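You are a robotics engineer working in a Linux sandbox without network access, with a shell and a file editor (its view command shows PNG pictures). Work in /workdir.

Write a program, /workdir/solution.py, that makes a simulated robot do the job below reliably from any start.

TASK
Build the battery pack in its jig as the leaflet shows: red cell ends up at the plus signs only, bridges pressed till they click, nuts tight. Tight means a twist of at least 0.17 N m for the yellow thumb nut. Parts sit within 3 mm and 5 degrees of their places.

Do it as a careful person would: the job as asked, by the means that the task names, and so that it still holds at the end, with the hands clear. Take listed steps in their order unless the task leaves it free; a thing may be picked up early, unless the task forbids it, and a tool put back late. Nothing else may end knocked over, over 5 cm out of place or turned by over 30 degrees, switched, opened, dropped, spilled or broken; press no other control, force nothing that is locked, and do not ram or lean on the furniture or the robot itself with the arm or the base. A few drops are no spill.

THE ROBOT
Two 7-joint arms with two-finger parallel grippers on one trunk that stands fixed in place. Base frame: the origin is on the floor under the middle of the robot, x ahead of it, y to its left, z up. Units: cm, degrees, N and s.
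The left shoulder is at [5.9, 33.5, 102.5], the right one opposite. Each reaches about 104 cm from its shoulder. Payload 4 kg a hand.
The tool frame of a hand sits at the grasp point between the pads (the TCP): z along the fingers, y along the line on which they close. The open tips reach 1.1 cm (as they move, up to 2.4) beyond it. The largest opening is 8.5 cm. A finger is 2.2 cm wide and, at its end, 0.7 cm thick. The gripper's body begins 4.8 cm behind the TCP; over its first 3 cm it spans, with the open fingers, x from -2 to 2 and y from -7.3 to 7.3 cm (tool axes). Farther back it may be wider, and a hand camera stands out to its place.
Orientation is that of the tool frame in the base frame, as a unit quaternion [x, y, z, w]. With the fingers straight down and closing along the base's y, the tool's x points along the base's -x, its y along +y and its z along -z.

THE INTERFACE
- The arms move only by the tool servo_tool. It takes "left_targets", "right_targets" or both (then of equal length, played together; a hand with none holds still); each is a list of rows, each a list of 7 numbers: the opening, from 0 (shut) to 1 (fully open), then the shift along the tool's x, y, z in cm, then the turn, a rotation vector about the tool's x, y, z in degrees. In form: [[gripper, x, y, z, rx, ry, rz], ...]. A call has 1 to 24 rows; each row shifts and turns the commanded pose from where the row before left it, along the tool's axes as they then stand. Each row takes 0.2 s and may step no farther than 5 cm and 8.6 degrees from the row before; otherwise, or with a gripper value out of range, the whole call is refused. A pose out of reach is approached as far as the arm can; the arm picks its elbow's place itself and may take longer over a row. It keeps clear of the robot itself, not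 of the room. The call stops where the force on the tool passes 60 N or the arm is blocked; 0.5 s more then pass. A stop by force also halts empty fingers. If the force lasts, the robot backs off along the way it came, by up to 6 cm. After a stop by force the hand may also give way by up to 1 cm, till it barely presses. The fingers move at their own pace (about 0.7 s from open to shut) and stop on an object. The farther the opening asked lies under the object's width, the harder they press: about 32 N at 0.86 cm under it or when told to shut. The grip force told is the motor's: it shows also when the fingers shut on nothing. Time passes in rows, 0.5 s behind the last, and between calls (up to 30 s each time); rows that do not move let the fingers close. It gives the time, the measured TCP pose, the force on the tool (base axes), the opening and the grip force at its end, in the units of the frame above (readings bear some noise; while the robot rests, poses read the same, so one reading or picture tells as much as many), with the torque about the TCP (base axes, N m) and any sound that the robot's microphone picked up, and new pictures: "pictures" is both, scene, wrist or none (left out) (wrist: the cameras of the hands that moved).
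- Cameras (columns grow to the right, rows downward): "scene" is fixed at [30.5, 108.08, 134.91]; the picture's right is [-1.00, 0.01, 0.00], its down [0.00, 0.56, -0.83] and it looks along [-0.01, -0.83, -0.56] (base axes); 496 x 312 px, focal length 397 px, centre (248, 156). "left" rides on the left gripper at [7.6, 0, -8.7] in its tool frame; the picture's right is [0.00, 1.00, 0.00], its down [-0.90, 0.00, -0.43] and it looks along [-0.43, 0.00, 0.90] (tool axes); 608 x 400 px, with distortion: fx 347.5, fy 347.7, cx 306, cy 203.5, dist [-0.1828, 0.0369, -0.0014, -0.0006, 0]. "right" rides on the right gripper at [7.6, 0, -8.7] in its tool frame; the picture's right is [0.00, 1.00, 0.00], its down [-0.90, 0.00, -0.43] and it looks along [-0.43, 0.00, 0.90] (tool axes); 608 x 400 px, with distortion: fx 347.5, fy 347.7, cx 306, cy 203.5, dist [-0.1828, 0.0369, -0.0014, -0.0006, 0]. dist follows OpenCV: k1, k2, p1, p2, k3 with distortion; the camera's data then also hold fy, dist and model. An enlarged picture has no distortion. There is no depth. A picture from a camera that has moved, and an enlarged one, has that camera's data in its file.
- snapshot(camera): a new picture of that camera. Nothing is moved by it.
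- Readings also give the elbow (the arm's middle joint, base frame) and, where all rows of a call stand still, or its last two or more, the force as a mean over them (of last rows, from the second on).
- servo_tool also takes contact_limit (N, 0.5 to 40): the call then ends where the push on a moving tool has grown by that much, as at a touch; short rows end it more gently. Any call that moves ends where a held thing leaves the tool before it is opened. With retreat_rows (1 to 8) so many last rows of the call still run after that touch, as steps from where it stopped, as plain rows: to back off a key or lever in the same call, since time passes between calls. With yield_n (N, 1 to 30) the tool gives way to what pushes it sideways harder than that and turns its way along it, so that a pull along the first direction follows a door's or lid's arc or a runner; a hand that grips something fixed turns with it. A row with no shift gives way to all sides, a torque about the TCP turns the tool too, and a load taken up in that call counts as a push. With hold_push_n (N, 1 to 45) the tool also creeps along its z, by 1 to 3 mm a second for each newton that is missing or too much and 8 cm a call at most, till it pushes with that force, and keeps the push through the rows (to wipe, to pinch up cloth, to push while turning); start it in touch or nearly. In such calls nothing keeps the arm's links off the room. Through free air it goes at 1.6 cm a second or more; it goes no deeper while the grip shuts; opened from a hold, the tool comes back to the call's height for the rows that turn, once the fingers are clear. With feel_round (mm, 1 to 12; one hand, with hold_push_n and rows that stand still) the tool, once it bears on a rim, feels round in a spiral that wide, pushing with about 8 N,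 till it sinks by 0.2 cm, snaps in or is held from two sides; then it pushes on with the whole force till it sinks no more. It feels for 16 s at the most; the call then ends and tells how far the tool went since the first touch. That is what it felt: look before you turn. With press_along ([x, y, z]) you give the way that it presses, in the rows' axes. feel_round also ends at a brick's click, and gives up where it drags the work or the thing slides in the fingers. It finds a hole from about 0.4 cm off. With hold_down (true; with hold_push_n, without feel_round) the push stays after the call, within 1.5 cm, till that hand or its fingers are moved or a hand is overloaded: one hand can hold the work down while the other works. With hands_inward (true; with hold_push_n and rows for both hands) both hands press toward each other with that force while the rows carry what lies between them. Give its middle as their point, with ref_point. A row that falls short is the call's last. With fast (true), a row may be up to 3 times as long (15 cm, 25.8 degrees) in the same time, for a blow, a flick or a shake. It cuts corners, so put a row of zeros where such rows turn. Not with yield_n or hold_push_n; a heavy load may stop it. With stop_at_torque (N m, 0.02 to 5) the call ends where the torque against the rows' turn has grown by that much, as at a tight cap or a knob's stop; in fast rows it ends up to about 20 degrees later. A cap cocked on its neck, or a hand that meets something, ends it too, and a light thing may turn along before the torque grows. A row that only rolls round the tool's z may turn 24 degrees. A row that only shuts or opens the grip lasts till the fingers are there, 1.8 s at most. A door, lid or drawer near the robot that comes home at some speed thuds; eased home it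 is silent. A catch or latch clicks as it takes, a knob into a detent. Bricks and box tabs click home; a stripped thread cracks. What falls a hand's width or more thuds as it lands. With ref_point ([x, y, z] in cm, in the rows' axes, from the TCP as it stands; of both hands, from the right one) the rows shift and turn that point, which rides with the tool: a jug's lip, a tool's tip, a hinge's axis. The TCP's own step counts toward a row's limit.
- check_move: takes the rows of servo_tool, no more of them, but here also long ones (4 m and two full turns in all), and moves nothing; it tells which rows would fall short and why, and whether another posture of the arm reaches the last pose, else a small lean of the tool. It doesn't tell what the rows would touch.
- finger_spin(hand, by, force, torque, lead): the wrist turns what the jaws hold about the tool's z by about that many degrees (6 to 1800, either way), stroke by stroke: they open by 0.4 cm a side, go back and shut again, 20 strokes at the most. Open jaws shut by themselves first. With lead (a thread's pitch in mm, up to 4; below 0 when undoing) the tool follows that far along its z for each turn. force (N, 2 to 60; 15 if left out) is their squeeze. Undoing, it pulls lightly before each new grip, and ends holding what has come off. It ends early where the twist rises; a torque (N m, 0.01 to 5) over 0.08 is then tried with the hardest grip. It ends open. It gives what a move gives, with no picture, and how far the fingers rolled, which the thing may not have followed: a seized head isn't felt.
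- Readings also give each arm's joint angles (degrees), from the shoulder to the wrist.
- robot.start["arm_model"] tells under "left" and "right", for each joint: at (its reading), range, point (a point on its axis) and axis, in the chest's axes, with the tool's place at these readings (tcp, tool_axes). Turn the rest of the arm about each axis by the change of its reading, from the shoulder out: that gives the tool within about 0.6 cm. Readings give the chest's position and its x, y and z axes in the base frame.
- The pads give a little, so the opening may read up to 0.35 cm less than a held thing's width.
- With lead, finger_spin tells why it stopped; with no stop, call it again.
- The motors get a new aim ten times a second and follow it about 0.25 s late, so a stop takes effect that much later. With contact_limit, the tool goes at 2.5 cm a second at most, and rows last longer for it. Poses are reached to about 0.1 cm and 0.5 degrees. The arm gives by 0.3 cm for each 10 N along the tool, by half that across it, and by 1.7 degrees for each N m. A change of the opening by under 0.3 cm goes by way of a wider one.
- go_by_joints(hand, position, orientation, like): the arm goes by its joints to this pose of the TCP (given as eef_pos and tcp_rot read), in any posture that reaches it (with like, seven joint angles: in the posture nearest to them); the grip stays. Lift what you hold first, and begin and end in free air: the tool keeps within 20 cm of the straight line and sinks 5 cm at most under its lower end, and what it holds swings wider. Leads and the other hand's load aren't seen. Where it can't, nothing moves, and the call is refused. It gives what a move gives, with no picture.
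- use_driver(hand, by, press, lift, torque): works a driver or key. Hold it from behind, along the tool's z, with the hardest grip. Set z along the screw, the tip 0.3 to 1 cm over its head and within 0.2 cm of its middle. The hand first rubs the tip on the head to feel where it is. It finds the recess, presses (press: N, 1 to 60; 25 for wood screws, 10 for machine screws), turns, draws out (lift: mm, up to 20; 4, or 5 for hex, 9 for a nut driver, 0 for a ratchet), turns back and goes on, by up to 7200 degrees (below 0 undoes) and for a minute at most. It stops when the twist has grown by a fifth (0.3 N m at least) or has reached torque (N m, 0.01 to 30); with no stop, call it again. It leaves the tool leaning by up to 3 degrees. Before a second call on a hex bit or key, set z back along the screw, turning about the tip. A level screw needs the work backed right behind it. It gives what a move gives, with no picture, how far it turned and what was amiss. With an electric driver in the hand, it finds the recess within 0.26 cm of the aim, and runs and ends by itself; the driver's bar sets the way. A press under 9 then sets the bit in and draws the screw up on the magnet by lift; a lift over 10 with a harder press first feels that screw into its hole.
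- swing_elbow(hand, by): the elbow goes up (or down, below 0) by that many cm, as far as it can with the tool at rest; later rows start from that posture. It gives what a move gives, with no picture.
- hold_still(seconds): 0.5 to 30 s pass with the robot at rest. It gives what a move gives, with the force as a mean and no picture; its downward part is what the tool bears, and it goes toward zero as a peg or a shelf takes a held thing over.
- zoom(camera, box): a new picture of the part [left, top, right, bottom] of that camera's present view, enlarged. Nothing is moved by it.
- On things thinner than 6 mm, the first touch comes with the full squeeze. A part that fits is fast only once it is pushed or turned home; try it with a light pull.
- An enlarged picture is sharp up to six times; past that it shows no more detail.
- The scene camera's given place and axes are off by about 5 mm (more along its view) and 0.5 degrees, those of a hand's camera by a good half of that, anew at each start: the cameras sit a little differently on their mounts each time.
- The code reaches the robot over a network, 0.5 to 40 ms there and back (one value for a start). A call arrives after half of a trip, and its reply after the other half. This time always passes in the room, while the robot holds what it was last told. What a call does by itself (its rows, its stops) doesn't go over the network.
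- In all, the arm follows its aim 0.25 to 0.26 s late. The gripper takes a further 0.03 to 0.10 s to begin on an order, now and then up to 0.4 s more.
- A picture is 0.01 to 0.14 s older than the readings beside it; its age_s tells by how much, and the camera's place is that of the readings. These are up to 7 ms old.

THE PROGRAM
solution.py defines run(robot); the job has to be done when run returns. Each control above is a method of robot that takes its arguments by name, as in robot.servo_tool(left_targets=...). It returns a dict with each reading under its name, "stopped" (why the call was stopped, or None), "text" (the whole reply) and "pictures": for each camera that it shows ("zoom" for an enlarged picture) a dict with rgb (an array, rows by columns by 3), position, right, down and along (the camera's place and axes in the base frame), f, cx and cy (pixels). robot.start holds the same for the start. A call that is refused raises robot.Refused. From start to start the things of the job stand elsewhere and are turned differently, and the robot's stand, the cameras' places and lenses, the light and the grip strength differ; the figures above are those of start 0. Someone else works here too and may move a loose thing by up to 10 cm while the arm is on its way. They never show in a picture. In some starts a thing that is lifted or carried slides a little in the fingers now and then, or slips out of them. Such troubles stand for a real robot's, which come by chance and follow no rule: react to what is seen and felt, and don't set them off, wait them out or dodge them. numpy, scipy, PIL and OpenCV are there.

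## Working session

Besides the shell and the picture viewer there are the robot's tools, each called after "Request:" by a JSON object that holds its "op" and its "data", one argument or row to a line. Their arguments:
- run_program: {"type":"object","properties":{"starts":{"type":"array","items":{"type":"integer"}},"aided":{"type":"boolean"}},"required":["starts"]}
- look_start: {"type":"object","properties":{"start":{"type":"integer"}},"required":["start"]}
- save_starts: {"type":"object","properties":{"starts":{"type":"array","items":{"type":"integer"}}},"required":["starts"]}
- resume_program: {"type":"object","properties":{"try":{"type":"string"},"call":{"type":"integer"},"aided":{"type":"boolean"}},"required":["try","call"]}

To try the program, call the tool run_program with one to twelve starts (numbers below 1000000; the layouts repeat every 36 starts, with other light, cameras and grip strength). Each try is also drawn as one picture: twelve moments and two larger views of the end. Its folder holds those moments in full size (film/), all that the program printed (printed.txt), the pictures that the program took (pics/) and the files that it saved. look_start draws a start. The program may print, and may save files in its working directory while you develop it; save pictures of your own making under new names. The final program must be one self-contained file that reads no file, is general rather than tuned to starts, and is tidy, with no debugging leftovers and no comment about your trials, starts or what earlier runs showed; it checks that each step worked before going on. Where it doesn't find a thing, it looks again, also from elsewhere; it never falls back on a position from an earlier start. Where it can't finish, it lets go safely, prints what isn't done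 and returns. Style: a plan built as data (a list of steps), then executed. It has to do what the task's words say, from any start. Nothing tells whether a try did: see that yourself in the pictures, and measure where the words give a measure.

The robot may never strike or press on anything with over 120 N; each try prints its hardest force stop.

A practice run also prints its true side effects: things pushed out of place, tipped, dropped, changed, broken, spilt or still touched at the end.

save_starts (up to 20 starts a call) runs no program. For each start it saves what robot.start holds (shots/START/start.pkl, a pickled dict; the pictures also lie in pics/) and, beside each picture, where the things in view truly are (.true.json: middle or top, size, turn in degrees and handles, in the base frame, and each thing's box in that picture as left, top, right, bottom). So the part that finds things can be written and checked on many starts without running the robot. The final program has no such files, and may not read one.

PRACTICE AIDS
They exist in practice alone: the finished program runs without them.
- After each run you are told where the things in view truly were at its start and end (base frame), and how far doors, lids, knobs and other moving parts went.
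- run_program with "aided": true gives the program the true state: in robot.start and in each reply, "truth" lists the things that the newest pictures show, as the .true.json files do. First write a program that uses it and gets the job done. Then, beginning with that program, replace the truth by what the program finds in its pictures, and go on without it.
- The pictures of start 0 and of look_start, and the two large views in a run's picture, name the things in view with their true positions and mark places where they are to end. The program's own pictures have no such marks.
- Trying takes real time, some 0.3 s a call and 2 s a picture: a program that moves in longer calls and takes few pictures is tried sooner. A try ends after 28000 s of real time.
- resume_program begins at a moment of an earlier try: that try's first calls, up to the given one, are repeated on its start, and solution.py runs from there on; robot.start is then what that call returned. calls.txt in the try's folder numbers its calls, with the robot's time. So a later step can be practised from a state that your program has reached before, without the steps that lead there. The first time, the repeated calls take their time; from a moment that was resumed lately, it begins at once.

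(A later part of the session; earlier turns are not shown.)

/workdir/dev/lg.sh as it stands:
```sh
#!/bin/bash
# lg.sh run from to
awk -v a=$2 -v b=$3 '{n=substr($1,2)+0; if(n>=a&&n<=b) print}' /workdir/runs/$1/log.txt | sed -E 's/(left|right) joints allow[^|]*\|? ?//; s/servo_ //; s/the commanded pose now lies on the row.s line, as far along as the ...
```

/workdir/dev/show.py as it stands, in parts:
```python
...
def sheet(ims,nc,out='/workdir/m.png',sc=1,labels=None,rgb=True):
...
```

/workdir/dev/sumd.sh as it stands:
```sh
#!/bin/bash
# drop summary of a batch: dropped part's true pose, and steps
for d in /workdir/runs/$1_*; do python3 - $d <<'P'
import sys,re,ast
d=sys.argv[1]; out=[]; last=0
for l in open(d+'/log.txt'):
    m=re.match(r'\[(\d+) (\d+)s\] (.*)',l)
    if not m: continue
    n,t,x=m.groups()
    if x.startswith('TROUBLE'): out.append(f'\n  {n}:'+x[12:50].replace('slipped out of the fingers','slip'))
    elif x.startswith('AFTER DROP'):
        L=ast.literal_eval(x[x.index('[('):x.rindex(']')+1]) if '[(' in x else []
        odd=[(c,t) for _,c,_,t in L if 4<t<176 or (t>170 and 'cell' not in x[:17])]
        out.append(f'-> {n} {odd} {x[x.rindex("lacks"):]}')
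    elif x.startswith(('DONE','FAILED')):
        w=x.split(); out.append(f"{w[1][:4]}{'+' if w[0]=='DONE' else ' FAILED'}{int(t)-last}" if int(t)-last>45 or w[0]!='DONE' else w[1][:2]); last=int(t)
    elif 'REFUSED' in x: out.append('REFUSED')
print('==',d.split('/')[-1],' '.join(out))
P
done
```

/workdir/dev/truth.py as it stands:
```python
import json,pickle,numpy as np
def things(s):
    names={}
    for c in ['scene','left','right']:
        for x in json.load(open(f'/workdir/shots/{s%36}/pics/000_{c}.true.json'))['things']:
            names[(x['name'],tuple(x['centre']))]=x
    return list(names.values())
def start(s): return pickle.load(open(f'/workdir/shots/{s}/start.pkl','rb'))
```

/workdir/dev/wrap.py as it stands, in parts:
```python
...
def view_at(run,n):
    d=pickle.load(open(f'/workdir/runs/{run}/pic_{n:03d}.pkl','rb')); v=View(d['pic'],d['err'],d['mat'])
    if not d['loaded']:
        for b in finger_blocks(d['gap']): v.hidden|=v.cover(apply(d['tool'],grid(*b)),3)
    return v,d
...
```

Request:
{"op": "run_program", "data": {
  "starts": [218,223,226,227,228,231,233,234,236,237,238,240]
}}

```text
start 218: the program ran to its end; ended at 747 s after 462 calls; force stops 0; side effects: none; picture: runs/044_start218/film.png
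truly, at the start (base frame, cm): purple cell middle [31.6, 19.3, 77.2], turned 147.0 degrees; purple cell middle [37.5, 9.0, 77.8], turned -90.0 degrees; purple cell middle [45.7, 2.8, 77.4], turned -17.0 degrees; purple cell middle [37.5, 3.4, 77.8], turned -90.0 degrees; purple cell middle [37.5, -5.0, 77.8], turned -90.0 degrees; purple cell middle [37.5, 0.6, 77.8], turned -90.0 degrees; cell spacer middle [37.4, -19.0, 74.7], turned -2.0 degrees; pack hood middle [53.8, -27.4, 75.1], turned -178.0 degrees; link bridge middle [45.7, 16.5, 74.7], turned -105.0 degrees; link bridge middle [57.8, -5.3, 74.9], turned -84.0 degrees; link bridge middle [60.2, 8.9, 74.9], turned -23.0 degrees; yellow thumb nut middle [49.9, -35.9, 74.9], turned -4.0 degrees; yellow thumb nut middle [59.3, -13.7, 74.9], turned 118.0 degrees; pack base middle [50.5, -13.5, 79.9], turned -90.0 degrees; leaflet middle [79.1, -14.2, 87.5], turned -101.0 degrees; amplifier board middle [59.9, 40.5, 77.3], turned -90.0 degrees
truly, at the end (base frame, cm): purple cell middle [50.5, -19.2, 78.5], turned -105.0 degrees; cell spacer middle [50.5, -13.5, 81.7], turned 90.0 degrees; pack hood middle [50.5, -13.5, 83.1], turned -90.0 degrees; link bridge middle [50.5, -8.9, 82.6], turned -90.0 degrees; link bridge middle [50.5, -18.1, 82.6], turned -90.0 degrees; link bridge middle [50.5, -13.5, 82.6], turned -90.0 degrees; yellow thumb nut middle [50.5, -21.4, 84.7], turned -18.0 degrees; yellow thumb nut middle [50.5, -5.6, 84.7], turned 101.0 degrees; speaker shell middle [57.5, 72.0, 76.6], turned -90.0 degrees; blue speaker cell middle [57.9, 50.5, 75.7], turned -90.0 degrees
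The pack is built.

start 223: the program ran to its end; ended at 700 s after 445 calls; force stops 0; side effects: none; picture: runs/044_start223/film.png
truly, at the start (base frame, cm): purple cell middle [40.6, 19.9, 77.4], turned 85.0 degrees; purple cell middle [47.5, 19.0, 77.8], turned -90.0 degrees; purple cell middle [51.4, -2.3, 77.4], turned -149.0 degrees; purple cell middle [47.5, 13.4, 77.8], turned -90.0 degrees; purple cell middle [43.0, -0.2, 77.4], turned -144.0 degrees; purple cell middle [47.5, 10.6, 77.8], turned -90.0 degrees; cell spacer middle [42.4, -20.1, 74.7], turned -95.0 degrees; pack hood middle [58.6, -26.4, 75.1], turned 8.0 degrees; link bridge middle [60.1, 17.3, 74.9], turned 177.0 degrees; link bridge middle [68.2, 23.1, 74.9], turned 20.0 degrees; link bridge middle [63.9, 11.2, 74.9], turned -131.0 degrees; yellow thumb nut middle [59.2, -17.3, 74.9], turned -80.0 degrees; yellow thumb nut middle [65.5, -17.3, 74.9], turned 84.0 degrees; pack base middle [60.5, -3.5, 79.9], turned -90.0 degrees; leaflet middle [83.1, -8.7, 87.5], turned -99.0 degrees
truly, at the end (base frame, cm): cell spacer middle [60.5, -3.5, 81.7], turned -90.0 degrees; link bridge middle [60.5, 1.1, 82.6], turned 89.0 degrees; link bridge middle [60.5, -3.5, 82.6], turned -91.0 degrees; link bridge middle [60.5, -8.1, 82.6], turned 90.0 degrees; yellow thumb nut middle [60.5, -11.4, 84.7], turned -106.0 degrees; yellow thumb nut middle [60.5, 4.4, 84.7], turned 70.0 degrees
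The pack is built.

start 226: the program ran to its end; ended at 696 s after 447 calls; force stops 0; side effects: none; picture: runs/044_start226/film.png
truly, at the start (base frame, cm): purple cell middle [39.9, 57.1, 77.4], turned 15.0 degrees; purple cell middle [32.5, 54.0, 77.8], turned -90.0 degrees; purple cell middle [38.2, 41.6, 77.4], turned 43.0 degrees; purple cell middle [32.5, 48.4, 77.8], turned -90.0 degrees; purple cell middle [26.5, 43.1, 77.4], turned 6.0 degrees; purple cell middle [32.5, 45.6, 77.8], turned -90.0 degrees; cell spacer middle [28.1, 17.8, 74.7], turned -90.0 degrees; pack hood middle [35.5, 24.5, 75.1], turned 81.0 degrees; link bridge middle [54.0, 39.0, 74.9], turned 44.0 degrees; link bridge middle [58.5, 54.9, 74.9], turned 21.0 degrees; link bridge middle [51.8, 45.6, 74.9], turned -119.0 degrees; yellow thumb nut middle [35.1, 6.2, 74.9], turned 24.0 degrees; yellow thumb nut middle [52.3, 16.7, 74.9], turned -128.0 degrees; pack base middle [45.5, 31.5, 79.9], turned -90.0 degrees; leaflet middle [70.7, 28.7, 87.5], turned -83.0 degrees
truly, at the end (base frame, cm): cell spacer middle [45.5, 31.5, 81.7], turned -90.0 degrees; pack hood middle [45.5, 31.5, 83.1], turned 90.0 degrees; yellow thumb nut middle [45.5, 23.6, 84.7], turned -37.0 degrees; brown return box left back ear middle [40.5, -77.8, 74.1], turned to 0.0 degrees (shut 90.0, open 0.0); brown return box left side middle [29.3, -77.8, 74.1], turned to 0.0 degrees (shut 90.0, open 0.0); brown return box left front ear middle [18.1, -77.8, 74.1], turned to -0.0 degrees (shut 90.0, open 0.0); brown return box left lid wing middle [51.6, -78.8, 74.1], turned to 0.0 degrees (shut 90.0, open 0.0); brown return box back wall middle [40.6, -90.5, 74.1], turned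 to -0.0 degrees (shut 90.0, open 0.0); brown return box middle [29.3, -90.5, 74.1], turned -90.0 degrees; amplifier board middle [54.9, 85.5, 77.3], turned -90.0 degrees
truly, parts that move: brown return box left back ear turns from 90 (shut) to 0 (open) degrees: 0 at the start, 0 to 0 on the way, 0 at the end; brown return box left side turns from 90 (shut) to 0 (open) degrees: 0 at the start, 0 to 0 on the way, 0 at the end; brown return box left lid wing turns from 90 (shut) to 0 (open) degrees: 0 at the start, 0 to 0 on the way, 0 at the end; brown return box left front ear turns from 90 (shut) to 0 (open) degrees: -0 at the start, -0 to -0 on the way, -0 at the end; brown return box back wall turns from 90 (shut) to 0 (open) degrees: -0 at the start, -0 to -0 on the way, -0 at the end
The pack is built.

start 227: the program ran to its end; ended at 774 s after 474 calls; force stops 0; side effects: none; picture: runs/044_start227/film.png
truly, at the start (base frame, cm): purple cell middle [31.8, 20.7, 77.4], turned 110.0 degrees; purple cell middle [37.5, 19.0, 77.8], turned -90.0 degrees; purple cell middle [39.6, 0.2, 77.4], turned -151.0 degrees; purple cell middle [37.5, 13.4, 77.8], turned -90.0 degrees; purple cell middle [30.2, 14.5, 77.4], turned -122.0 degrees; purple cell middle [37.5, 10.6, 77.8], turned -90.0 degrees; cell spacer middle [33.6, -19.5, 74.7], turned 89.0 degrees; pack hood middle [40.7, -13.4, 75.1], turned 98.0 degrees; link bridge middle [45.3, 14.5, 74.9], turned -180.0 degrees; link bridge middle [43.0, 8.6, 74.9], turned -71.0 degrees; link bridge middle [57.9, 14.4, 74.9], turned -84.0 degrees; yellow thumb nut middle [54.4, -30.0, 74.9], turned -51.0 degrees; yellow thumb nut middle [57.4, -12.9, 74.9], turned -62.0 degrees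; pack base middle [50.5, -3.5, 79.9], turned -90.0 degrees; amplifier board middle [59.9, 50.5, 77.3], turned -90.0 degrees; dome tweeter middle [68.5, 51.5, 75.3], turned -90.0 degrees
truly, at the end (base frame, cm): purple cell middle [50.5, -7.0, 78.5], turned 79.0 degrees; purple cell middle [50.5, 0.0, 78.5], turned 101.0 degrees; purple cell middle [50.5, 2.3, 78.5], turned -1.0 degrees; purple cell middle [50.5, -9.2, 78.5], turned -105.0 degrees; purple cell middle [50.5, -2.3, 78.5], turned -152.0 degrees; purple cell middle [50.5, -4.6, 78.5], turned -90.0 degrees; cell spacer middle [50.5, -3.5, 81.7], turned 90.0 degrees; pack hood middle [50.5, -3.5, 83.1], turned 90.0 degrees; yellow thumb nut middle [50.5, -11.4, 84.7], turned -63.0 degrees; yellow thumb nut middle [50.5, 4.4, 84.7], turned -74.0 degrees
The pack is built.

start 228: the program ran to its end; ended at 856 s after 515 calls; force stops 0; side effects: none; picture: runs/044_start228/film.png
truly, at the start (base frame, cm): purple cell middle [69.3, 12.5, 77.4], turned -38.0 degrees; purple cell middle [68.2, 22.3, 77.8], turned -135.0 degrees; purple cell middle [59.4, 27.9, 77.4], turned -73.0 degrees; purple cell middle [64.3, 18.3, 77.8], turned -135.0 degrees; purple cell middle [55.8, 2.9, 77.4], turned -16.0 degrees; purple cell middle [62.3, 16.3, 77.8], turned -135.0 degrees; cell spacer middle [43.4, -0.6, 74.7], turned -24.0 degrees; pack hood middle [47.6, -20.9, 75.1], turned 139.0 degrees; link bridge middle [76.4, 18.7, 74.9], turned -105.0 degrees; link bridge middle [74.5, -4.4, 74.9], turned -125.0 degrees; link bridge middle [84.0, 11.6, 74.9], turned 73.0 degrees; yellow thumb nut middle [35.3, -8.2, 74.9], turned -170.0 degrees; yellow thumb nut middle [55.7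, -14.9, 74.9], turned 11.0 degrees; pack base middle [61.5, -2.8, 79.9], turned -135.0 degrees; leaflet middle [83.2, -22.0, 87.5], turned -139.0 degrees
truly, at the end (base frame, cm): purple cell middle [57.4, -6.9, 78.5], turned -166.0 degrees; cell spacer middle [61.5, -2.8, 81.7], turned 45.0 degrees; pack hood middle [61.4, -2.8, 83.1], turned -135.0 degrees; yellow thumb nut middle [67.1, 2.7, 84.7], turned 177.0 degrees; yellow thumb nut middle [55.9, -8.4, 84.7], turned -20.0 degrees
The pack is built.

start 231: the program ran to its end; ended at 1058 s after 756 calls; force stops 0; side effects: none; picture: runs/044_start231/film.png
truly, at the start (base frame, cm): purple cell middle [35.3, 15.4, 77.2], turned -36.0 degrees; purple cell middle [37.5, 9.0, 77.8], turned -90.0 degrees; purple cell middle [42.9, -0.9, 77.4], turned 40.0 degrees; purple cell middle [37.5, 3.4, 77.8], turned -90.0 degrees; purple cell middle [43.6, -9.8, 77.4], turned 32.0 degrees; purple cell middle [37.5, 0.6, 77.8], turned -90.0 degrees; cell spacer middle [29.0, 0.4, 74.7], turned 100.0 degrees; pack hood middle [36.7, -24.6, 75.1], turned 70.0 degrees; link bridge middle [57.8, 3.5, 74.9], turned -91.0 degrees; link bridge middle [51.8, 10.3, 74.9], turned 158.0 degrees; link bridge middle [58.8, 16.7, 74.7], turned -18.0 degrees; yellow thumb nut middle [51.6, -27.6, 74.9], turned -21.0 degrees; yellow thumb nut middle [57.3, -17.7, 74.9], turned -145.0 degrees; pack base middle [50.5, -13.5, 79.9], turned -90.0 degrees; amplifier board middle [59.9, 40.5, 77.3], turned -90.0 degrees; dome tweeter middle [68.5, 41.5, 75.3], turned -90.0 degrees
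truly, at the end (base frame, cm): purple cell middle [50.6, -17.0, 78.5], turned -75.0 degrees; purple cell middle [50.5, -19.3, 78.5], turned -120.0 degrees; purple cell middle [50.5, -12.4, 78.5], turned 25.0 degrees; purple cell middle [50.5, -14.7, 78.5], turned -105.0 degrees; purple cell middle [50.6, -7.8, 78.5], turned -177.0 degrees; purple cell middle [50.6, -10.1, 78.5], turned -90.0 degrees; cell spacer middle [50.5, -13.5, 81.7], turned 90.0 degrees; pack hood middle [40.1, -36.0, 75.1], turned 0.0 degrees; link bridge middle [57.8, 3.5, 74.9], turned -91.0 degrees; link bridge middle [48.1, 8.1, 74.9], turned 150.0 degrees; yellow thumb nut middle [51.6, -27.6, 74.9], turned -21.0 degrees; yellow thumb nut middle [57.3, -17.7, 74.9], turned -145.0 degrees
Not done: bridge 1 clicked in; bridge 2 clicked in; bridge 3 clicked i

start 233: the program ran to its end; ended at 751 s after 456 calls; force stops 0; side effects: none; picture: runs/044_start233/film.png
truly, at the start (base frame, cm): purple cell middle [63.0, 23.2, 77.4], turned 60.0 degrees; purple cell middle [68.2, 22.3, 77.8], turned -135.0 degrees; purple cell middle [55.4, 7.5, 77.4], turned 17.0 degrees; purple cell middle [64.3, 18.3, 77.8], turned -135.0 degrees; purple cell middle [63.9, 10.7, 77.4], turned 40.0 degrees; purple cell middle [62.3, 16.3, 77.8], turned -135.0 degrees; cell spacer middle [42.0, 5.5, 74.7], turned -150.0 degrees; pack hood middle [47.3, -3.6, 75.1], turned -139.0 degrees; link bridge middle [72.2, 17.9, 74.9], turned 79.0 degrees; link bridge middle [74.0, 8.3, 74.9], turned -110.0 degrees; link bridge middle [79.1, 12.2, 74.9], turned -47.0 degrees; yellow thumb nut middle [51.8, -15.5, 74.9], turned 129.0 degrees; yellow thumb nut middle [49.9, -11.1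, 74.9], turned -142.0 degrees; pack base middle [61.5, -2.8, 79.9], turned -135.0 degrees; leaflet middle [81.9, -22.6, 87.5], turned -126.0 degrees
truly, at the end (base frame, cm): cell spacer middle [61.5, -2.9, 81.7], turned -135.0 degrees; pack hood middle [61.5, -2.8, 83.1], turned -135.0 degrees; yellow thumb nut middle [67.1, 2.7, 84.7], turned 123.0 degrees; yellow thumb nut middle [55.9, -8.4, 84.7], turned -164.0 degrees
The pack is built.

start 234: the program ran to its end; ended at 767 s after 479 calls; force stops 0; side effects: none; picture: runs/044_start234/film.png
truly, at the start (base frame, cm): purple cell middle [63.7, 28.4, 77.4], turned 98.0 degrees; purple cell middle [71.8, 25.8, 77.8], turned -135.0 degrees; purple cell middle [51.8, 10.6, 77.4], turned 141.0 degrees; purple cell middle [67.8, 21.8, 77.8], turned -135.0 degrees; purple cell middle [59.8, 11.6, 77.4], turned -156.0 degrees; purple cell middle [65.8, 19.9, 77.8], turned -135.0 degrees; cell spacer middle [41.3, 1.0, 74.7], turned -123.0 degrees; pack hood middle [53.0, -2.6, 75.1], turned -138.0 degrees; link bridge middle [67.0, 13.1, 74.9], turned -32.0 degrees; link bridge middle [75.6, 17.6, 74.9], turned -153.0 degrees; link bridge middle [88.7, 18.5, 74.7], turned -155.0 degrees; yellow thumb nut middle [61.6, -13.8, 74.9], turned 48.0 degrees; yellow thumb nut middle [53.9, -17.3, 74.9], turned -162.0 degrees; pack base middle [65.1, 0.7, 79.9], turned -135.0 degrees; leaflet middle [84.6, -20.9, 87.5], turned -129.0 degrees
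truly, at the end (base frame, cm): cell spacer middle [65.0, 0.7, 81.7], turned -135.0 degrees; pack hood middle [65.0, 0.7, 83.1], turned -135.0 degrees; yellow thumb nut middle [59.4, -4.9, 84.7], turned 33.0 degrees; yellow thumb nut middle [70.6, 6.2, 84.7], turned -166.0 degrees
The pack is built.

start 236: the program ran to its end; ended at 798 s after 506 calls; force stops 0; side effects: none; picture: runs/044_start236/film.png
truly, at the start (base frame, cm): purple cell middle [58.8, 20.4, 77.4], turned 67.0 degrees; purple cell middle [68.2, 22.3, 77.8], turned -135.0 degrees; purple cell middle [59.4, 7.4, 77.4], turned -91.0 degrees; purple cell middle [64.3, 18.3, 77.8], turned -135.0 degrees; purple cell middle [53.8, 6.7, 77.4], turned 42.0 degrees; purple cell middle [62.3, 16.3, 77.8], turned -135.0 degrees; cell spacer middle [38.1, -0.3, 74.7], turned -165.0 degrees; pack hood middle [48.3, -4.8, 75.1], turned -135.0 degrees; link bridge middle [65.0, 9.3, 74.9], turned 24.0 degrees; link bridge middle [72.9, 9.4, 74.9], turned 46.0 degrees; link bridge middle [82.1, 4.7, 74.9], turned -101.0 degrees; yellow thumb nut middle [46.1, -21.0, 74.9], turned 37.0 degrees; yellow thumb nut middle [51.9, -22.6, 74.9], turned -134.0 degrees; pack base middle [61.5, -2.8, 79.9], turned -135.0 degrees; leaflet middle [79.4, -23.8, 87.5], turned -121.0 degrees
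truly, at the end (base frame, cm): purple cell middle [59.1, -5.3, 78.5], turned 97.0 degrees; purple cell middle [57.4, -6.9, 78.5], turned -166.0 degrees; purple cell middle [65.6, 1.2, 78.5], turned 14.0 degrees; purple cell middle [60.7, -3.7, 78.5], turned -150.0 degrees; purple cell middle [62.3, -2.0, 78.5], turned 26.0 degrees; purple cell middle [64.0, -0.4, 78.5], turned -136.0 degrees; cell spacer middle [61.5, -2.8, 81.7], turned -135.0 degrees; pack hood middle [61.5, -2.8, 83.1], turned -135.0 degrees; yellow thumb nut middle [67.1, 2.7, 84.7], turned 35.0 degrees; yellow thumb nut middle [55.9, -8.4, 84.7], turned -146.0 degrees
The pack is built.

start 237: the program ran to its end; ended at 772 s after 477 calls; force stops 0; side effects: none; picture: runs/044_start237/film.png
truly, at the start (base frame, cm): purple cell middle [83.0, 19.9, 77.4], turned 38.0 degrees; purple cell middle [71.8, 25.8, 77.8], turned -135.0 degrees; purple cell middle [50.8, 13.1, 77.4], turned -111.0 degrees; purple cell middle [67.8, 21.8, 77.8], turned -135.0 degrees; purple cell middle [57.0, 20.6, 77.4], turned 98.0 degrees; purple cell middle [65.8, 19.9, 77.8], turned -135.0 degrees; cell spacer middle [38.2, 2.8, 74.7], turned -130.0 degrees; pack hood middle [49.1, 0.5, 75.1], turned -133.0 degrees; link bridge middle [76.5, 18.8, 74.9], turned 70.0 degrees; link bridge middle [70.7, 15.8, 74.9], turned -117.0 degrees; link bridge middle [82.4, 14.1, 74.9], turned 113.0 degrees; yellow thumb nut middle [50.6, -8.5, 74.9], turned -45.0 degrees; yellow thumb nut middle [49.8, -15.9, 74.9], turned -126.0 degrees; pack base middle [65.1, 0.7, 79.9], turned -135.0 degrees; leaflet middle [73.0, -13.5, 87.5], turned -133.0 degrees
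truly, at the end (base frame, cm): cell spacer middle [65.1, 0.7, 81.7], turned -136.0 degrees; pack hood middle [65.1, 0.7, 83.1], turned -136.0 degrees; yellow thumb nut middle [70.7, 6.2, 84.7], turned -58.0 degrees; yellow thumb nut middle [59.4, -4.9, 84.7], turned -144.0 degrees
The pack is built.

start 238: the program ran to its end; ended at 769 s after 483 calls; force stops 0; side effects: none; picture: runs/044_start238/film.png
truly, at the start (base frame, cm): purple cell middle [57.5, 25.6, 77.4], turned -76.0 degrees; purple cell middle [68.2, 22.3, 77.8], turned -135.0 degrees; purple cell middle [55.9, 14.3, 77.4], turned 180.0 degrees; purple cell middle [64.3, 18.3, 77.8], turned -135.0 degrees; purple cell middle [44.4, 12.8, 77.4], turned 169.0 degrees; purple cell middle [62.3, 16.3, 77.8], turned -135.0 degrees; cell spacer middle [38.0, 2.3, 74.7], turned -128.0 degrees; pack hood middle [46.8, -5.9, 75.1], turned 28.0 degrees; link bridge middle [68.6, 13.8, 74.9], turned -1.0 degrees; link bridge middle [76.4, 3.3, 74.9], turned -143.0 degrees; link bridge middle [86.9, 15.9, 74.7], turned -122.0 degrees; yellow thumb nut middle [63.1, -12.0, 74.9], turned 128.0 degrees; yellow thumb nut middle [53.5, -15.1, 74.9], turned -5.0 degrees; pack base middle [61.5, -2.8, 79.9], turned -135.0 degrees; leaflet middle [80.3, -23.1, 87.5], turned -123.0 degrees
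truly, at the end (base frame, cm): purple cell middle [59.1, -5.3, 78.5], turned -46.0 degrees; purple cell middle [57.4, -6.9, 78.5], turned -165.0 degrees; purple cell middle [65.6, 1.2, 78.5], turned -76.0 degrees; purple cell middle [60.7, -3.6, 78.5], turned -150.0 degrees; purple cell middle [62.3, -2.0, 78.5], turned 153.0 degrees; purple cell middle [64.0, -0.4, 78.5], turned -135.0 degrees; cell spacer middle [61.5, -2.9, 81.7], turned -135.0 degrees; pack hood middle [61.5, -2.9, 83.1], turned 45.0 degrees; yellow thumb nut middle [55.9, -8.4, 84.7], turned 99.0 degrees; yellow thumb nut middle [67.1, 2.7, 84.7], turned -4.0 degrees
The pack is built.

start 240: the program ran to its end; ended at 764 s after 479 calls; force stops 0; side effects: none; picture: runs/044_start240/film.png
truly, at the start (base frame, cm): purple cell middle [74.5, 24.0, 77.2], turned 83.0 degrees; purple cell middle [68.2, 22.3, 77.8], turned -135.0 degrees; purple cell middle [56.6, 9.1, 77.4], turned 174.0 degrees; purple cell middle [64.3, 18.3, 77.8], turned -135.0 degrees; purple cell middle [55.8, 15.2, 77.4], turned 0.0 degrees; purple cell middle [62.3, 16.3, 77.8], turned -135.0 degrees; cell spacer middle [41.4, 5.3, 74.7], turned -126.0 degrees; pack hood middle [45.1, -6.7, 75.1], turned 59.0 degrees; link bridge middle [73.7, 16.7, 74.9], turned -111.0 degrees; link bridge middle [79.0, 1.8, 74.9], turned -101.0 degrees; link bridge middle [85.7, 10.6, 74.9], turned 91.0 degrees; yellow thumb nut middle [51.7, -14.9, 74.9], turned 6.0 degrees; yellow thumb nut middle [54.7, -29.0, 74.9], turned 94.0 degrees; pack base middle [61.5, -2.8, 79.9], turned -135.0 degrees; leaflet middle [78.4, -25.3, 87.5], turned -131.0 degrees
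truly, at the end (base frame, cm): purple cell middle [57.4, -6.9, 78.5], turned -166.0 degrees; cell spacer middle [61.6, -2.8, 81.7], turned -136.0 degrees; pack hood middle [61.6, -2.8, 83.1], turned 45.0 degrees; yellow thumb nut middle [67.2, 2.7, 84.7], turned -8.0 degrees; yellow thumb nut middle [55.9, -8.4, 84.7], turned 81.0 degrees
The pack is built.
```

```bash
cd /workdir; dev/sumd.sh 044; dev/lg.sh 044_start231 180 300 | cut -c1-200
```

```text
== 044_start218 prep+64 0 1 2 3 4 5 6 7 8 9+57 10 11+156 12+142 wi
== 044_start223 prep+64 0 1 2 3 4 5 6 7 8 9 10 11+150 12+145 wi
== 044_start226 prep+75 0 1 2 3 4 5 6 7 8 9 10 11+144 12+145 wi
== 044_start227 prep+67 0 1 2 
  116:cell slip -> 136 [] lacks 0 3+82 4 5 6 7 8 9 10 11+149 12+175 wi
== 044_start228 prep+67 0 1 2 3 4 5 6+59 7 8 9+57 
  300:hood slip -> 319 [] lacks 0 10+76 11+189 12+151 wi
== 044_start231 prep+64 0 1 2 3 4 5 
  204:spacer slip -> 222 [] lacks 0 6+195 
  326:bridge won't go home 
  379:bridge won't go home 
  432:bridge won't go home 
  485:bridge won't go home 
  538:bridge won't go home 
  591:bridge won't go home 
  644:bridge won't go home 
  697:bridge won't go home 
  750:bridge won't go home 7 FAILED606 wi
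== 044_start233 prep+68 0 1 2 3 4 5 6+48 7 8 9 10 11+159 12+167 wi
== 044_start234 prep+73 0 1 2 3 4 5 6 7 8+57 9+49 10 11+157 12+153 wi
== 044_start236 prep+67 0 1 2 3 4 5 
  178:spacer slip -> 196 [] lacks 0 6+67 7 8+58 9+51 10 11+154 12+150 wi
== 044_start237 prep+65 0 1 2 3 4 5 6+66 7 8 9+55 10 11+158 12+157 wi
== 044_start238 prep+66 0 1 2 3 4 5 6+57 7 8 9+57 10 11+159 12+152 wi
== 044_start240 prep+69 0 1 2 3 4 5 6 7 8+58 9+50 10 11+153 12+157 wi
[180 268s] approach>stock>hunt>tour>view_at snapshot right pic 41
[181 272s] approach>stock>hunt>examine>views_round>view_at>travel r 14 [31.62,-2.2,89.53] F [-0.3,-0.2,0.5] g 8.51 0.0 
[183 273s] approach>stock>hunt>examine>views_round>view_at snapshot right pic 42
[184 276s] approach>stock>hunt>examine>views_round>view_at>travel r 12 [32.36,1.46,89.53] F [-0.4,0.0,-0.1] g 8.51 0.1 
[186 277s] approach>stock>hunt>examine>views_round>view_at snapshot right pic 43
[187 280s] approach>stock>hunt>examine>views_round>view_at>travel r 10 [29.63,3.32,89.54] F [-0.6,0.4,0.3] g 8.51 0.0 
[189 281s] approach>stock>hunt>examine>views_round>view_at snapshot right pic 44
[190 284s] approach>stock>hunt>examine>views_round>view_at>travel r 12 [26.55,0.99,89.58] F [0.1,-0.1,0.5] g 8.51 0.1 
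[192 285s] approach>stock>hunt>examine>views_round>view_at snapshot right pic 45
[193 287s] approach>travel>keep_posture r swing_ 0 {by: 30} [26.55,1.02,89.6] F [-0.5,0.4,0.5] g 8.51 0.0 right hand out of reach,approached as far as the arm can: row 1
[194 290s] approach>travel r 11 [29.0,0.38,82.39] F [-0.6,-0.1,0.5] g 5.29 0.2 
[196 291s] approach>follow_part>look snapshot right pic 46
[197 293s] approach r 3 {cl: 6} [29.03,0.51,78.52] F [0.1,0.2,0.1] g 5.29 0.1 
[199 294s] approach>follow_part>look snapshot right pic 47
[200 296s] take r 2 [29.03,0.5,77.96] F [0.3,0.3,0.5] g 5.29 0.1 
[201 297s] take r 3 {cl: 4} [29.02,0.5,76.78] F [-0.4,-0.2,0.0] g 5.29 0.0 
[202 298s] take>grip r 1 [29.03,0.51,76.78] F [-0.6,0.1,0.0] g 3.98 29.1 
[203 299s] take r 3 [28.98,0.5,79.26] F [-0.6,0.2,0.2] g 3.98 29.8 
[204 304s] put>travel r 18 [50.49,-13.52,89.54] F [-0.2,-0.2,-0.4] g 0.0 22.6 heard: thud | stopped in row 18 : the held thing left the tool; the commanded pose is now the measured one
[204 304s] PRINT Trouble: the spacer slipped out of the fingers.
[204 304s] TROUBLE the spacer slipped out of the fingers
[205 305s] recover>grip r 1 [50.49,-13.5,89.56] F [-0.8,0.1,-0.3] g 0.0 22.2 
[206 306s] recover r 3 [50.57,-13.67,95.69] F [1.1,-0.2,0.2] g 0.0 22.1 
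[207 308s] recover r hold_s 0 {seconds: 2} [50.59,-13.65,95.63] F [0.7,-0.3,1.6] g 0.0 22.3 
[208 311s] recover>hunt>tour>view_at>travel r 10 [57.8,-10.23,97.88] F [-0.6,0.7,-0.5] g 8.49 0.0 
[210 312s] recover>hunt>tour>view_at snapshot right pic 48
[211 316s] recover>hunt>examine>views_round>view_at>travel r 15 [45.18,-16.72,88.53] F [-0.1,0.4,0.0] g 8.49 0.1 
[213 317s] recover>hunt>examine>views_round>view_at snapshot right pic 49
[214 320s] recover>hunt>examine>views_round>view_at>travel r 12 [47.73,-13.78,88.54] F [0.3,-0.8,0.9] g 8.49 0.0 
[216 321s] recover>hunt>examine>views_round>view_at snapshot right pic 50
[217 324s] recover>hunt>examine>views_round>view_at>travel r 10 [46.09,-10.84,88.55] F [-0.3,0.4,0.7] g 8.49 0.1 
[219 325s] recover>hunt>examine>views_round>view_at snapshot right pic 51
[220 328s] recover>hunt>examine>views_round>view_at>travel r 12 [42.33,-11.41,88.53] F [-0.3,0.2,-0.4] g 8.49 0.0 
[222 329s] recover>hunt>examine>views_round>view_at snapshot right pic 52
[222 329s] AFTER DROP spacer [ 50.49 -13.52 89.54] [] lacks 0
[223 341s] approach>travel r 11 [36.67,-24.62,83.24] F [-0.2,-0.4,-0.4] g 5.3 0.2 
[225 342s] approach>follow_part>look snapshot right pic 53
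[226 344s] approach r 3 {cl: 6} [36.79,-24.56,79.21] F [0.2,-0.5,-0.2] g 5.3 0.2 
[228 345s] approach>follow_part>look snapshot right pic 54
[229 346s] take r 2 [36.79,-24.55,78.64] F [-0.5,0.3,0.4] g 5.3 0.1 
[230 348s] take r 5 {cl: 4} [36.78,-24.55,76.92] F [0.2,-0.2,0.3] g 5.3 0.0 
[231 350s] take>grip r 1 [36.75,-24.57,76.94] F [-0.1,-0.7,1.6] g 3.99 30.0 
[232 351s] take r 3 [36.76,-24.6,79.41] F [0.3,0.4,-0.8] g 3.99 29.6 
[233 354s] put>travel r 13 [39.95,-35.97,79.44] F [-0.5,0.0,-1.1] g 3.99 29.9 
[235 355s] put>check_grip snapshot right pic 55
[235 355s] LOAD stay hood pitch 0 fit [ 0. 0.02 -0.09] turn -0.0 e 0.86 true None None
[235 355s] LOAD slid hood pitch 0 fit [ 0. 0.02 -0.09] turn -0.0 e 0.84 true None None
[235 355s] LOAD full hood pitch 0 fit [ 0.03 0.02 -0.03] turn -0.8 e 0.88 true None None
[236 356s] put r 3 {cl: 4} [39.99,-35.95,78.19] F [0.4,0.3,-0.1] g 3.99 29.8 
[237 357s] put r 2 {cl: 4} [40.01,-35.94,77.77] F [-0.3,-0.2,-0.7] g 3.99 29.9 
[238 359s] put r 10 {cl: 4} [40.04,-36.02,76.96] F [-0.5,0.4,-0.6] g 3.99 30.1 stopped in row 5 : TOUCH; 
[239 360s] let_go>grip r 1 [40.05,-36.02,76.95] F [-0.2,0.0,0.4] g 5.01 0.0 
[240 361s] let_go r 3 [39.99,-36.04,79.28] F [0.1,0.0,-0.5] g 5.01 0.0 
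[241 393s] approach>travel r 10 [44.87,-24.48,82.74] F [-0.7,-0.7,0.9] g 0.01 24.0 
[243 394s] approach>follow_part>look snapshot right pic 56
[244 396s] approach r 3 {cl: 6} [45.3,-24.64,78.76] F [0.4,-0.1,-0.7] g 0.01 23.3 
[246 397s] approach>follow_part>look snapshot right pic 57
[247 400s] approach>stock>hunt>tour>view_at>travel r 11 [51.72,-10.2,98.12] F [0.4,0.2,-0.6] g 8.51 0.0 
[249 401s] approach>stock>hunt>tour>view_at snapshot right pic 58
[250 405s] approach>stock>hunt>examine>views_round>view_at>travel r 16 [42.67,-23.1,89.48] F [-0.1,0.8,-0.2] g 8.51 0.0 
[252 406s] approach>stock>hunt>examine>views_round>view_at snapshot right pic 59
[253 409s] approach>stock>hunt>examine>views_round>view_at>travel r 12 [45.58,-20.53,89.41] F [-0.3,0.3,-0.2] g 8.51 0.0 
[255 410s] approach>stock>hunt>examine>views_round>view_at snapshot right pic 60
[256 413s] approach>stock>hunt>examine>views_round>view_at>travel r 10 [44.31,-17.4,89.53] F [1.0,0.6,-0.8] g 8.51 0.2 
[258 414s] approach>stock>hunt>examine>views_round>view_at snapshot right pic 61
[259 417s] approach>stock>hunt>examine>views_round>view_at>travel r 12 [40.53,-17.45,89.57] F [0.9,-0.2,-0.4] g 8.51 0.1 
[261 418s] approach>stock>hunt>examine>views_round>view_at snapshot right pic 62
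[262 422s] approach>travel r 11 [42.5,-22.82,82.48] F [-0.9,0.2,-0.7] g 5.33 0.1 
[264 423s] approach>follow_part>look snapshot right pic 63
[265 425s] approach r 3 {cl: 6} [42.26,-22.72,78.62] F [-0.4,0.1,0.0] g 5.33 0.1 
[267 426s] approach>follow_part>look snapshot right pic 64
[268 427s] take r 2 [42.18,-22.66,77.96] F [0.3,0.7,-0.1] g 5.33 0.0 
[269 428s] take r 3 {cl: 4} [42.38,-22.68,76.85] F [-0.1,-0.6,0.8] g 5.33 0.1 
[270 430s] take>grip r 1 [42.36,-22.7,76.83] F [0.4,-0.2,-0.4] g 4.0 29.4 
[271 431s] take r 3 [42.38,-22.75,79.35] F [-0.6,-0.8,-0.4] g 4.0 29.5 
[272 434s] put>travel r 13 [50.52,-13.37,89.64] F [-0.7,1.2,-1.0] g 4.0 29.9 
[274 435s] put>check_grip snapshot right pic 65
[274 435s] LOAD stay spacer pitch 0 fit [-0. 0.04 -0.1 ] turn -0.0 e 0.83 true None None
[274 435s] LOAD slid spacer pitch 0 fit [-0. 0.04 -0.1 ] turn -0.0 e 0.81 true None None
[274 435s] LOAD full spacer pitch 0 fit [-0. 0.04 -0.09] turn 0.3 e 0.83 true None None
[275 436s] put r 3 {cl: 4} [50.48,-13.51,88.57] F [0.5,0.5,-0.7] g 4.0 29.6 
[276 437s] put r 2 {cl: 4} [50.5,-13.5,88.08] F [0.3,0.0,-0.7] g 4.0 30.1 
[277 442s] put r 24 {cl: 4} [50.51,-13.47,83.84] F [-0.6,0.3,0.0] g 4.0 29.8 stopped in row 20 : TOUCH; 
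[278 443s] let_go>grip r 1 [50.51,-13.47,83.84] F [-0.4,0.8,-0.7] g 5.02 0.0 
[279 444s] let_go r 2 [50.5,-13.51,85.58] F [0.0,-0.3,1.0] g 5.02 0.0 
[281 445s] snapshot right pic 66
[281 445s] SEATED 0.73 [ 0.07 -0.03 -0.15]
[281 445s] DONE 6 real 509 [[25,36,2,95,-2,50,68],[-14,19,47,83,-13,84,15]]
[282 450s] approach>travel>travel r 22 [35.22,-63.94,108.18] F [-0.5,0.6,0.3] g 5.02 0.1 
[283 454s] approach>travel l 17 [51.74,10.32,83.01] F [0.7,0.3,-0.4] g 3.21 0.1 
[285 455s] approach>follow_part>look snapshot left pic 67
[286 458s] approach l 3 {cl: 6} [51.68,10.45,78.97] F [0.0,-0.2,-0.4] g 3.21 0.1 
[288 459s] approach>follow_part>look snapshot left pic 68
[289 460s] take l 2 [51.78,10.27,78.57] F [-1.2,-0.2,0.3] g 3.21 0.0 
[290 461s] take l 4 {cl: 4} [51.75,10.39,77.22] F [-0.1,-0.4,0.2] g 3.21 0.1 
[291 462s] take>grip l 1 [51.75,10.4,77.22] F [1.0,-0.2,0.4] g 1.98 29.8 
[292 463s] take l 3 [51.8,10.36,79.74] F [-0.2,0.1,0.0] g 1.98 30.0 
[293 468s] put>travel l 20 [50.38,-8.78,87.64] F [0.5,0.2,-0.5] g 1.98 29.5 
[295 469s] put>check_grip snapshot left pic 69
[295 469s] LOAD stay bridge pitch 0 fit [0. 0.01 0.03] turn 0.0 e 0.86 true None None
[295 469s] LOAD slid bridge pitch 0 fit [-0. 0.01 0.03] turn 0.0 e 0.82 true None None
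[295 469s] LOAD full bridge pitch 0 fit [-0.09 0.01 0.14] turn 0.4 e 0.87 true None None
[296 470s] put l 3 {cl: 4} [50.46,-8.85,86.4] F [-0.2,-0.7,0.2] g 1.98 29.9 
[297 471s] put l 2 {cl: 4} [50.45,-8.87,85.94] F [0.3,0.5,-1.1] g 1.98 30.1 
[298 473s] put l 11 {cl: 4} [50.5,-8.8,84.84] F [-0.5,1.0,1.4] g 1.98 30.1 stopped in row 7 : TOUCH; 
[299 475s] put>click_in l 6 {hold_push_n: 15} [50.58,-8.87,84.83] F [-2.2,3.2,14.7] g 1.98 29.8 
[300 476s] put>click_in l 4 {hold_push_n: 15} [50.6,-8.89,84.83] F [-2.3,3.6,15.2] g 1.98 29.3 
```

View /workdir/runs/044_start231/film.png

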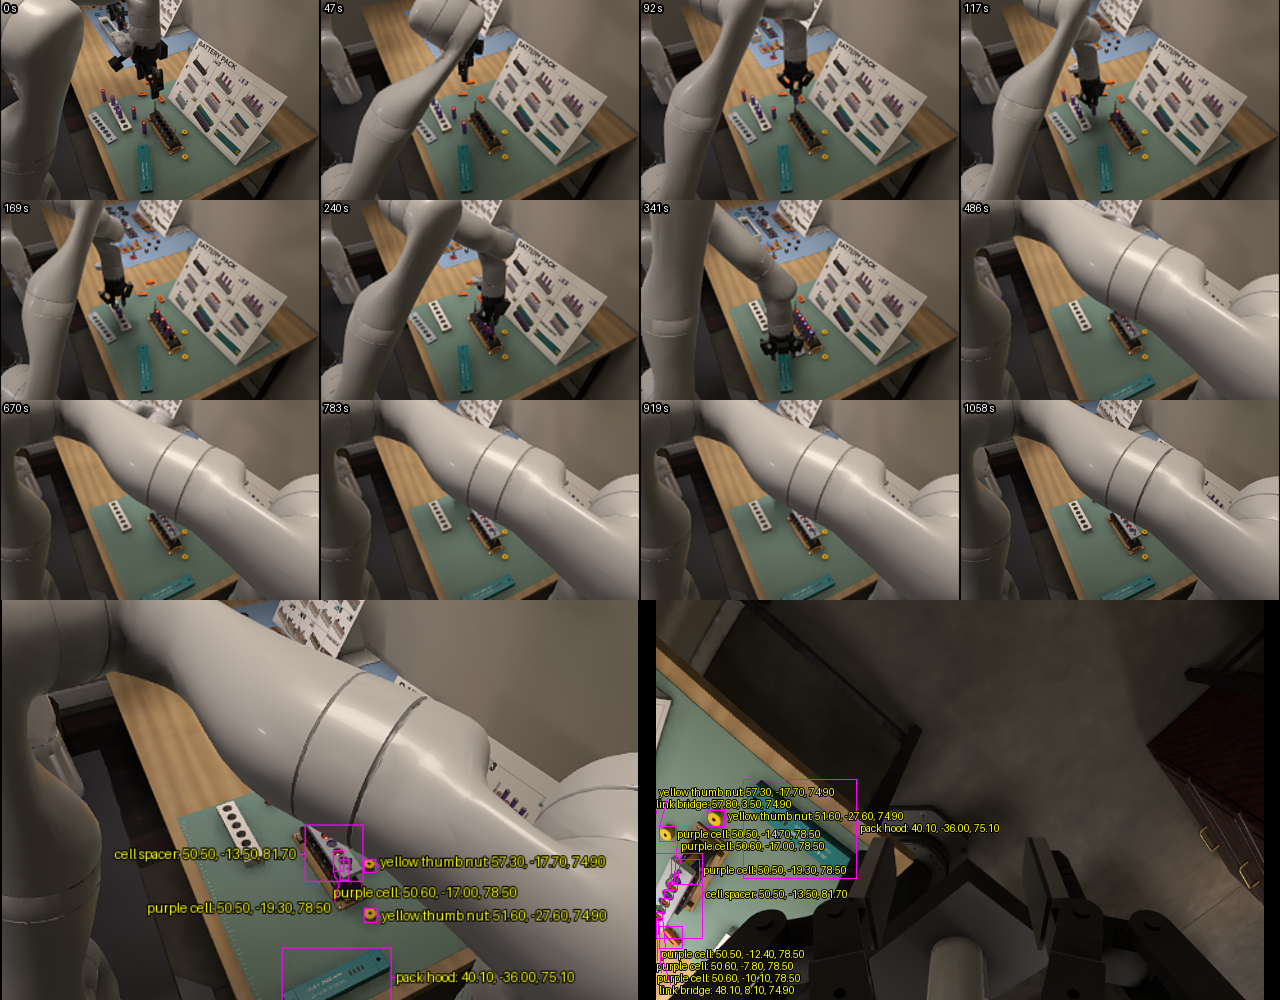

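```bash
cd /workdir; grep -h -E 'LOAD slid spacer.*true \[' runs/0[12]*/log.txt runs/03*/log.txt | awk '{print $NF}' | sort | uniq -c; grep -l -E 'LOAD slid spacer.* 1[78][0-9]$' runs/*/log.txt; cat > /tmp/v.py <<'E'
import sys; sys.path.insert(0,'/workdir/dev')
from wrap import *; from show import sheet
run='044_start231'
ims=[];lab=[]
for n in (196,199,210,213,219,243,264,274,281):
    v,d=view_at(run,n); ims.append(v.rgb); lab.append(n)
sheet(ims,3,labels=lab,sc=0.95)
E
python /tmp/v.py
```

```text
     29 0
     17 1
```

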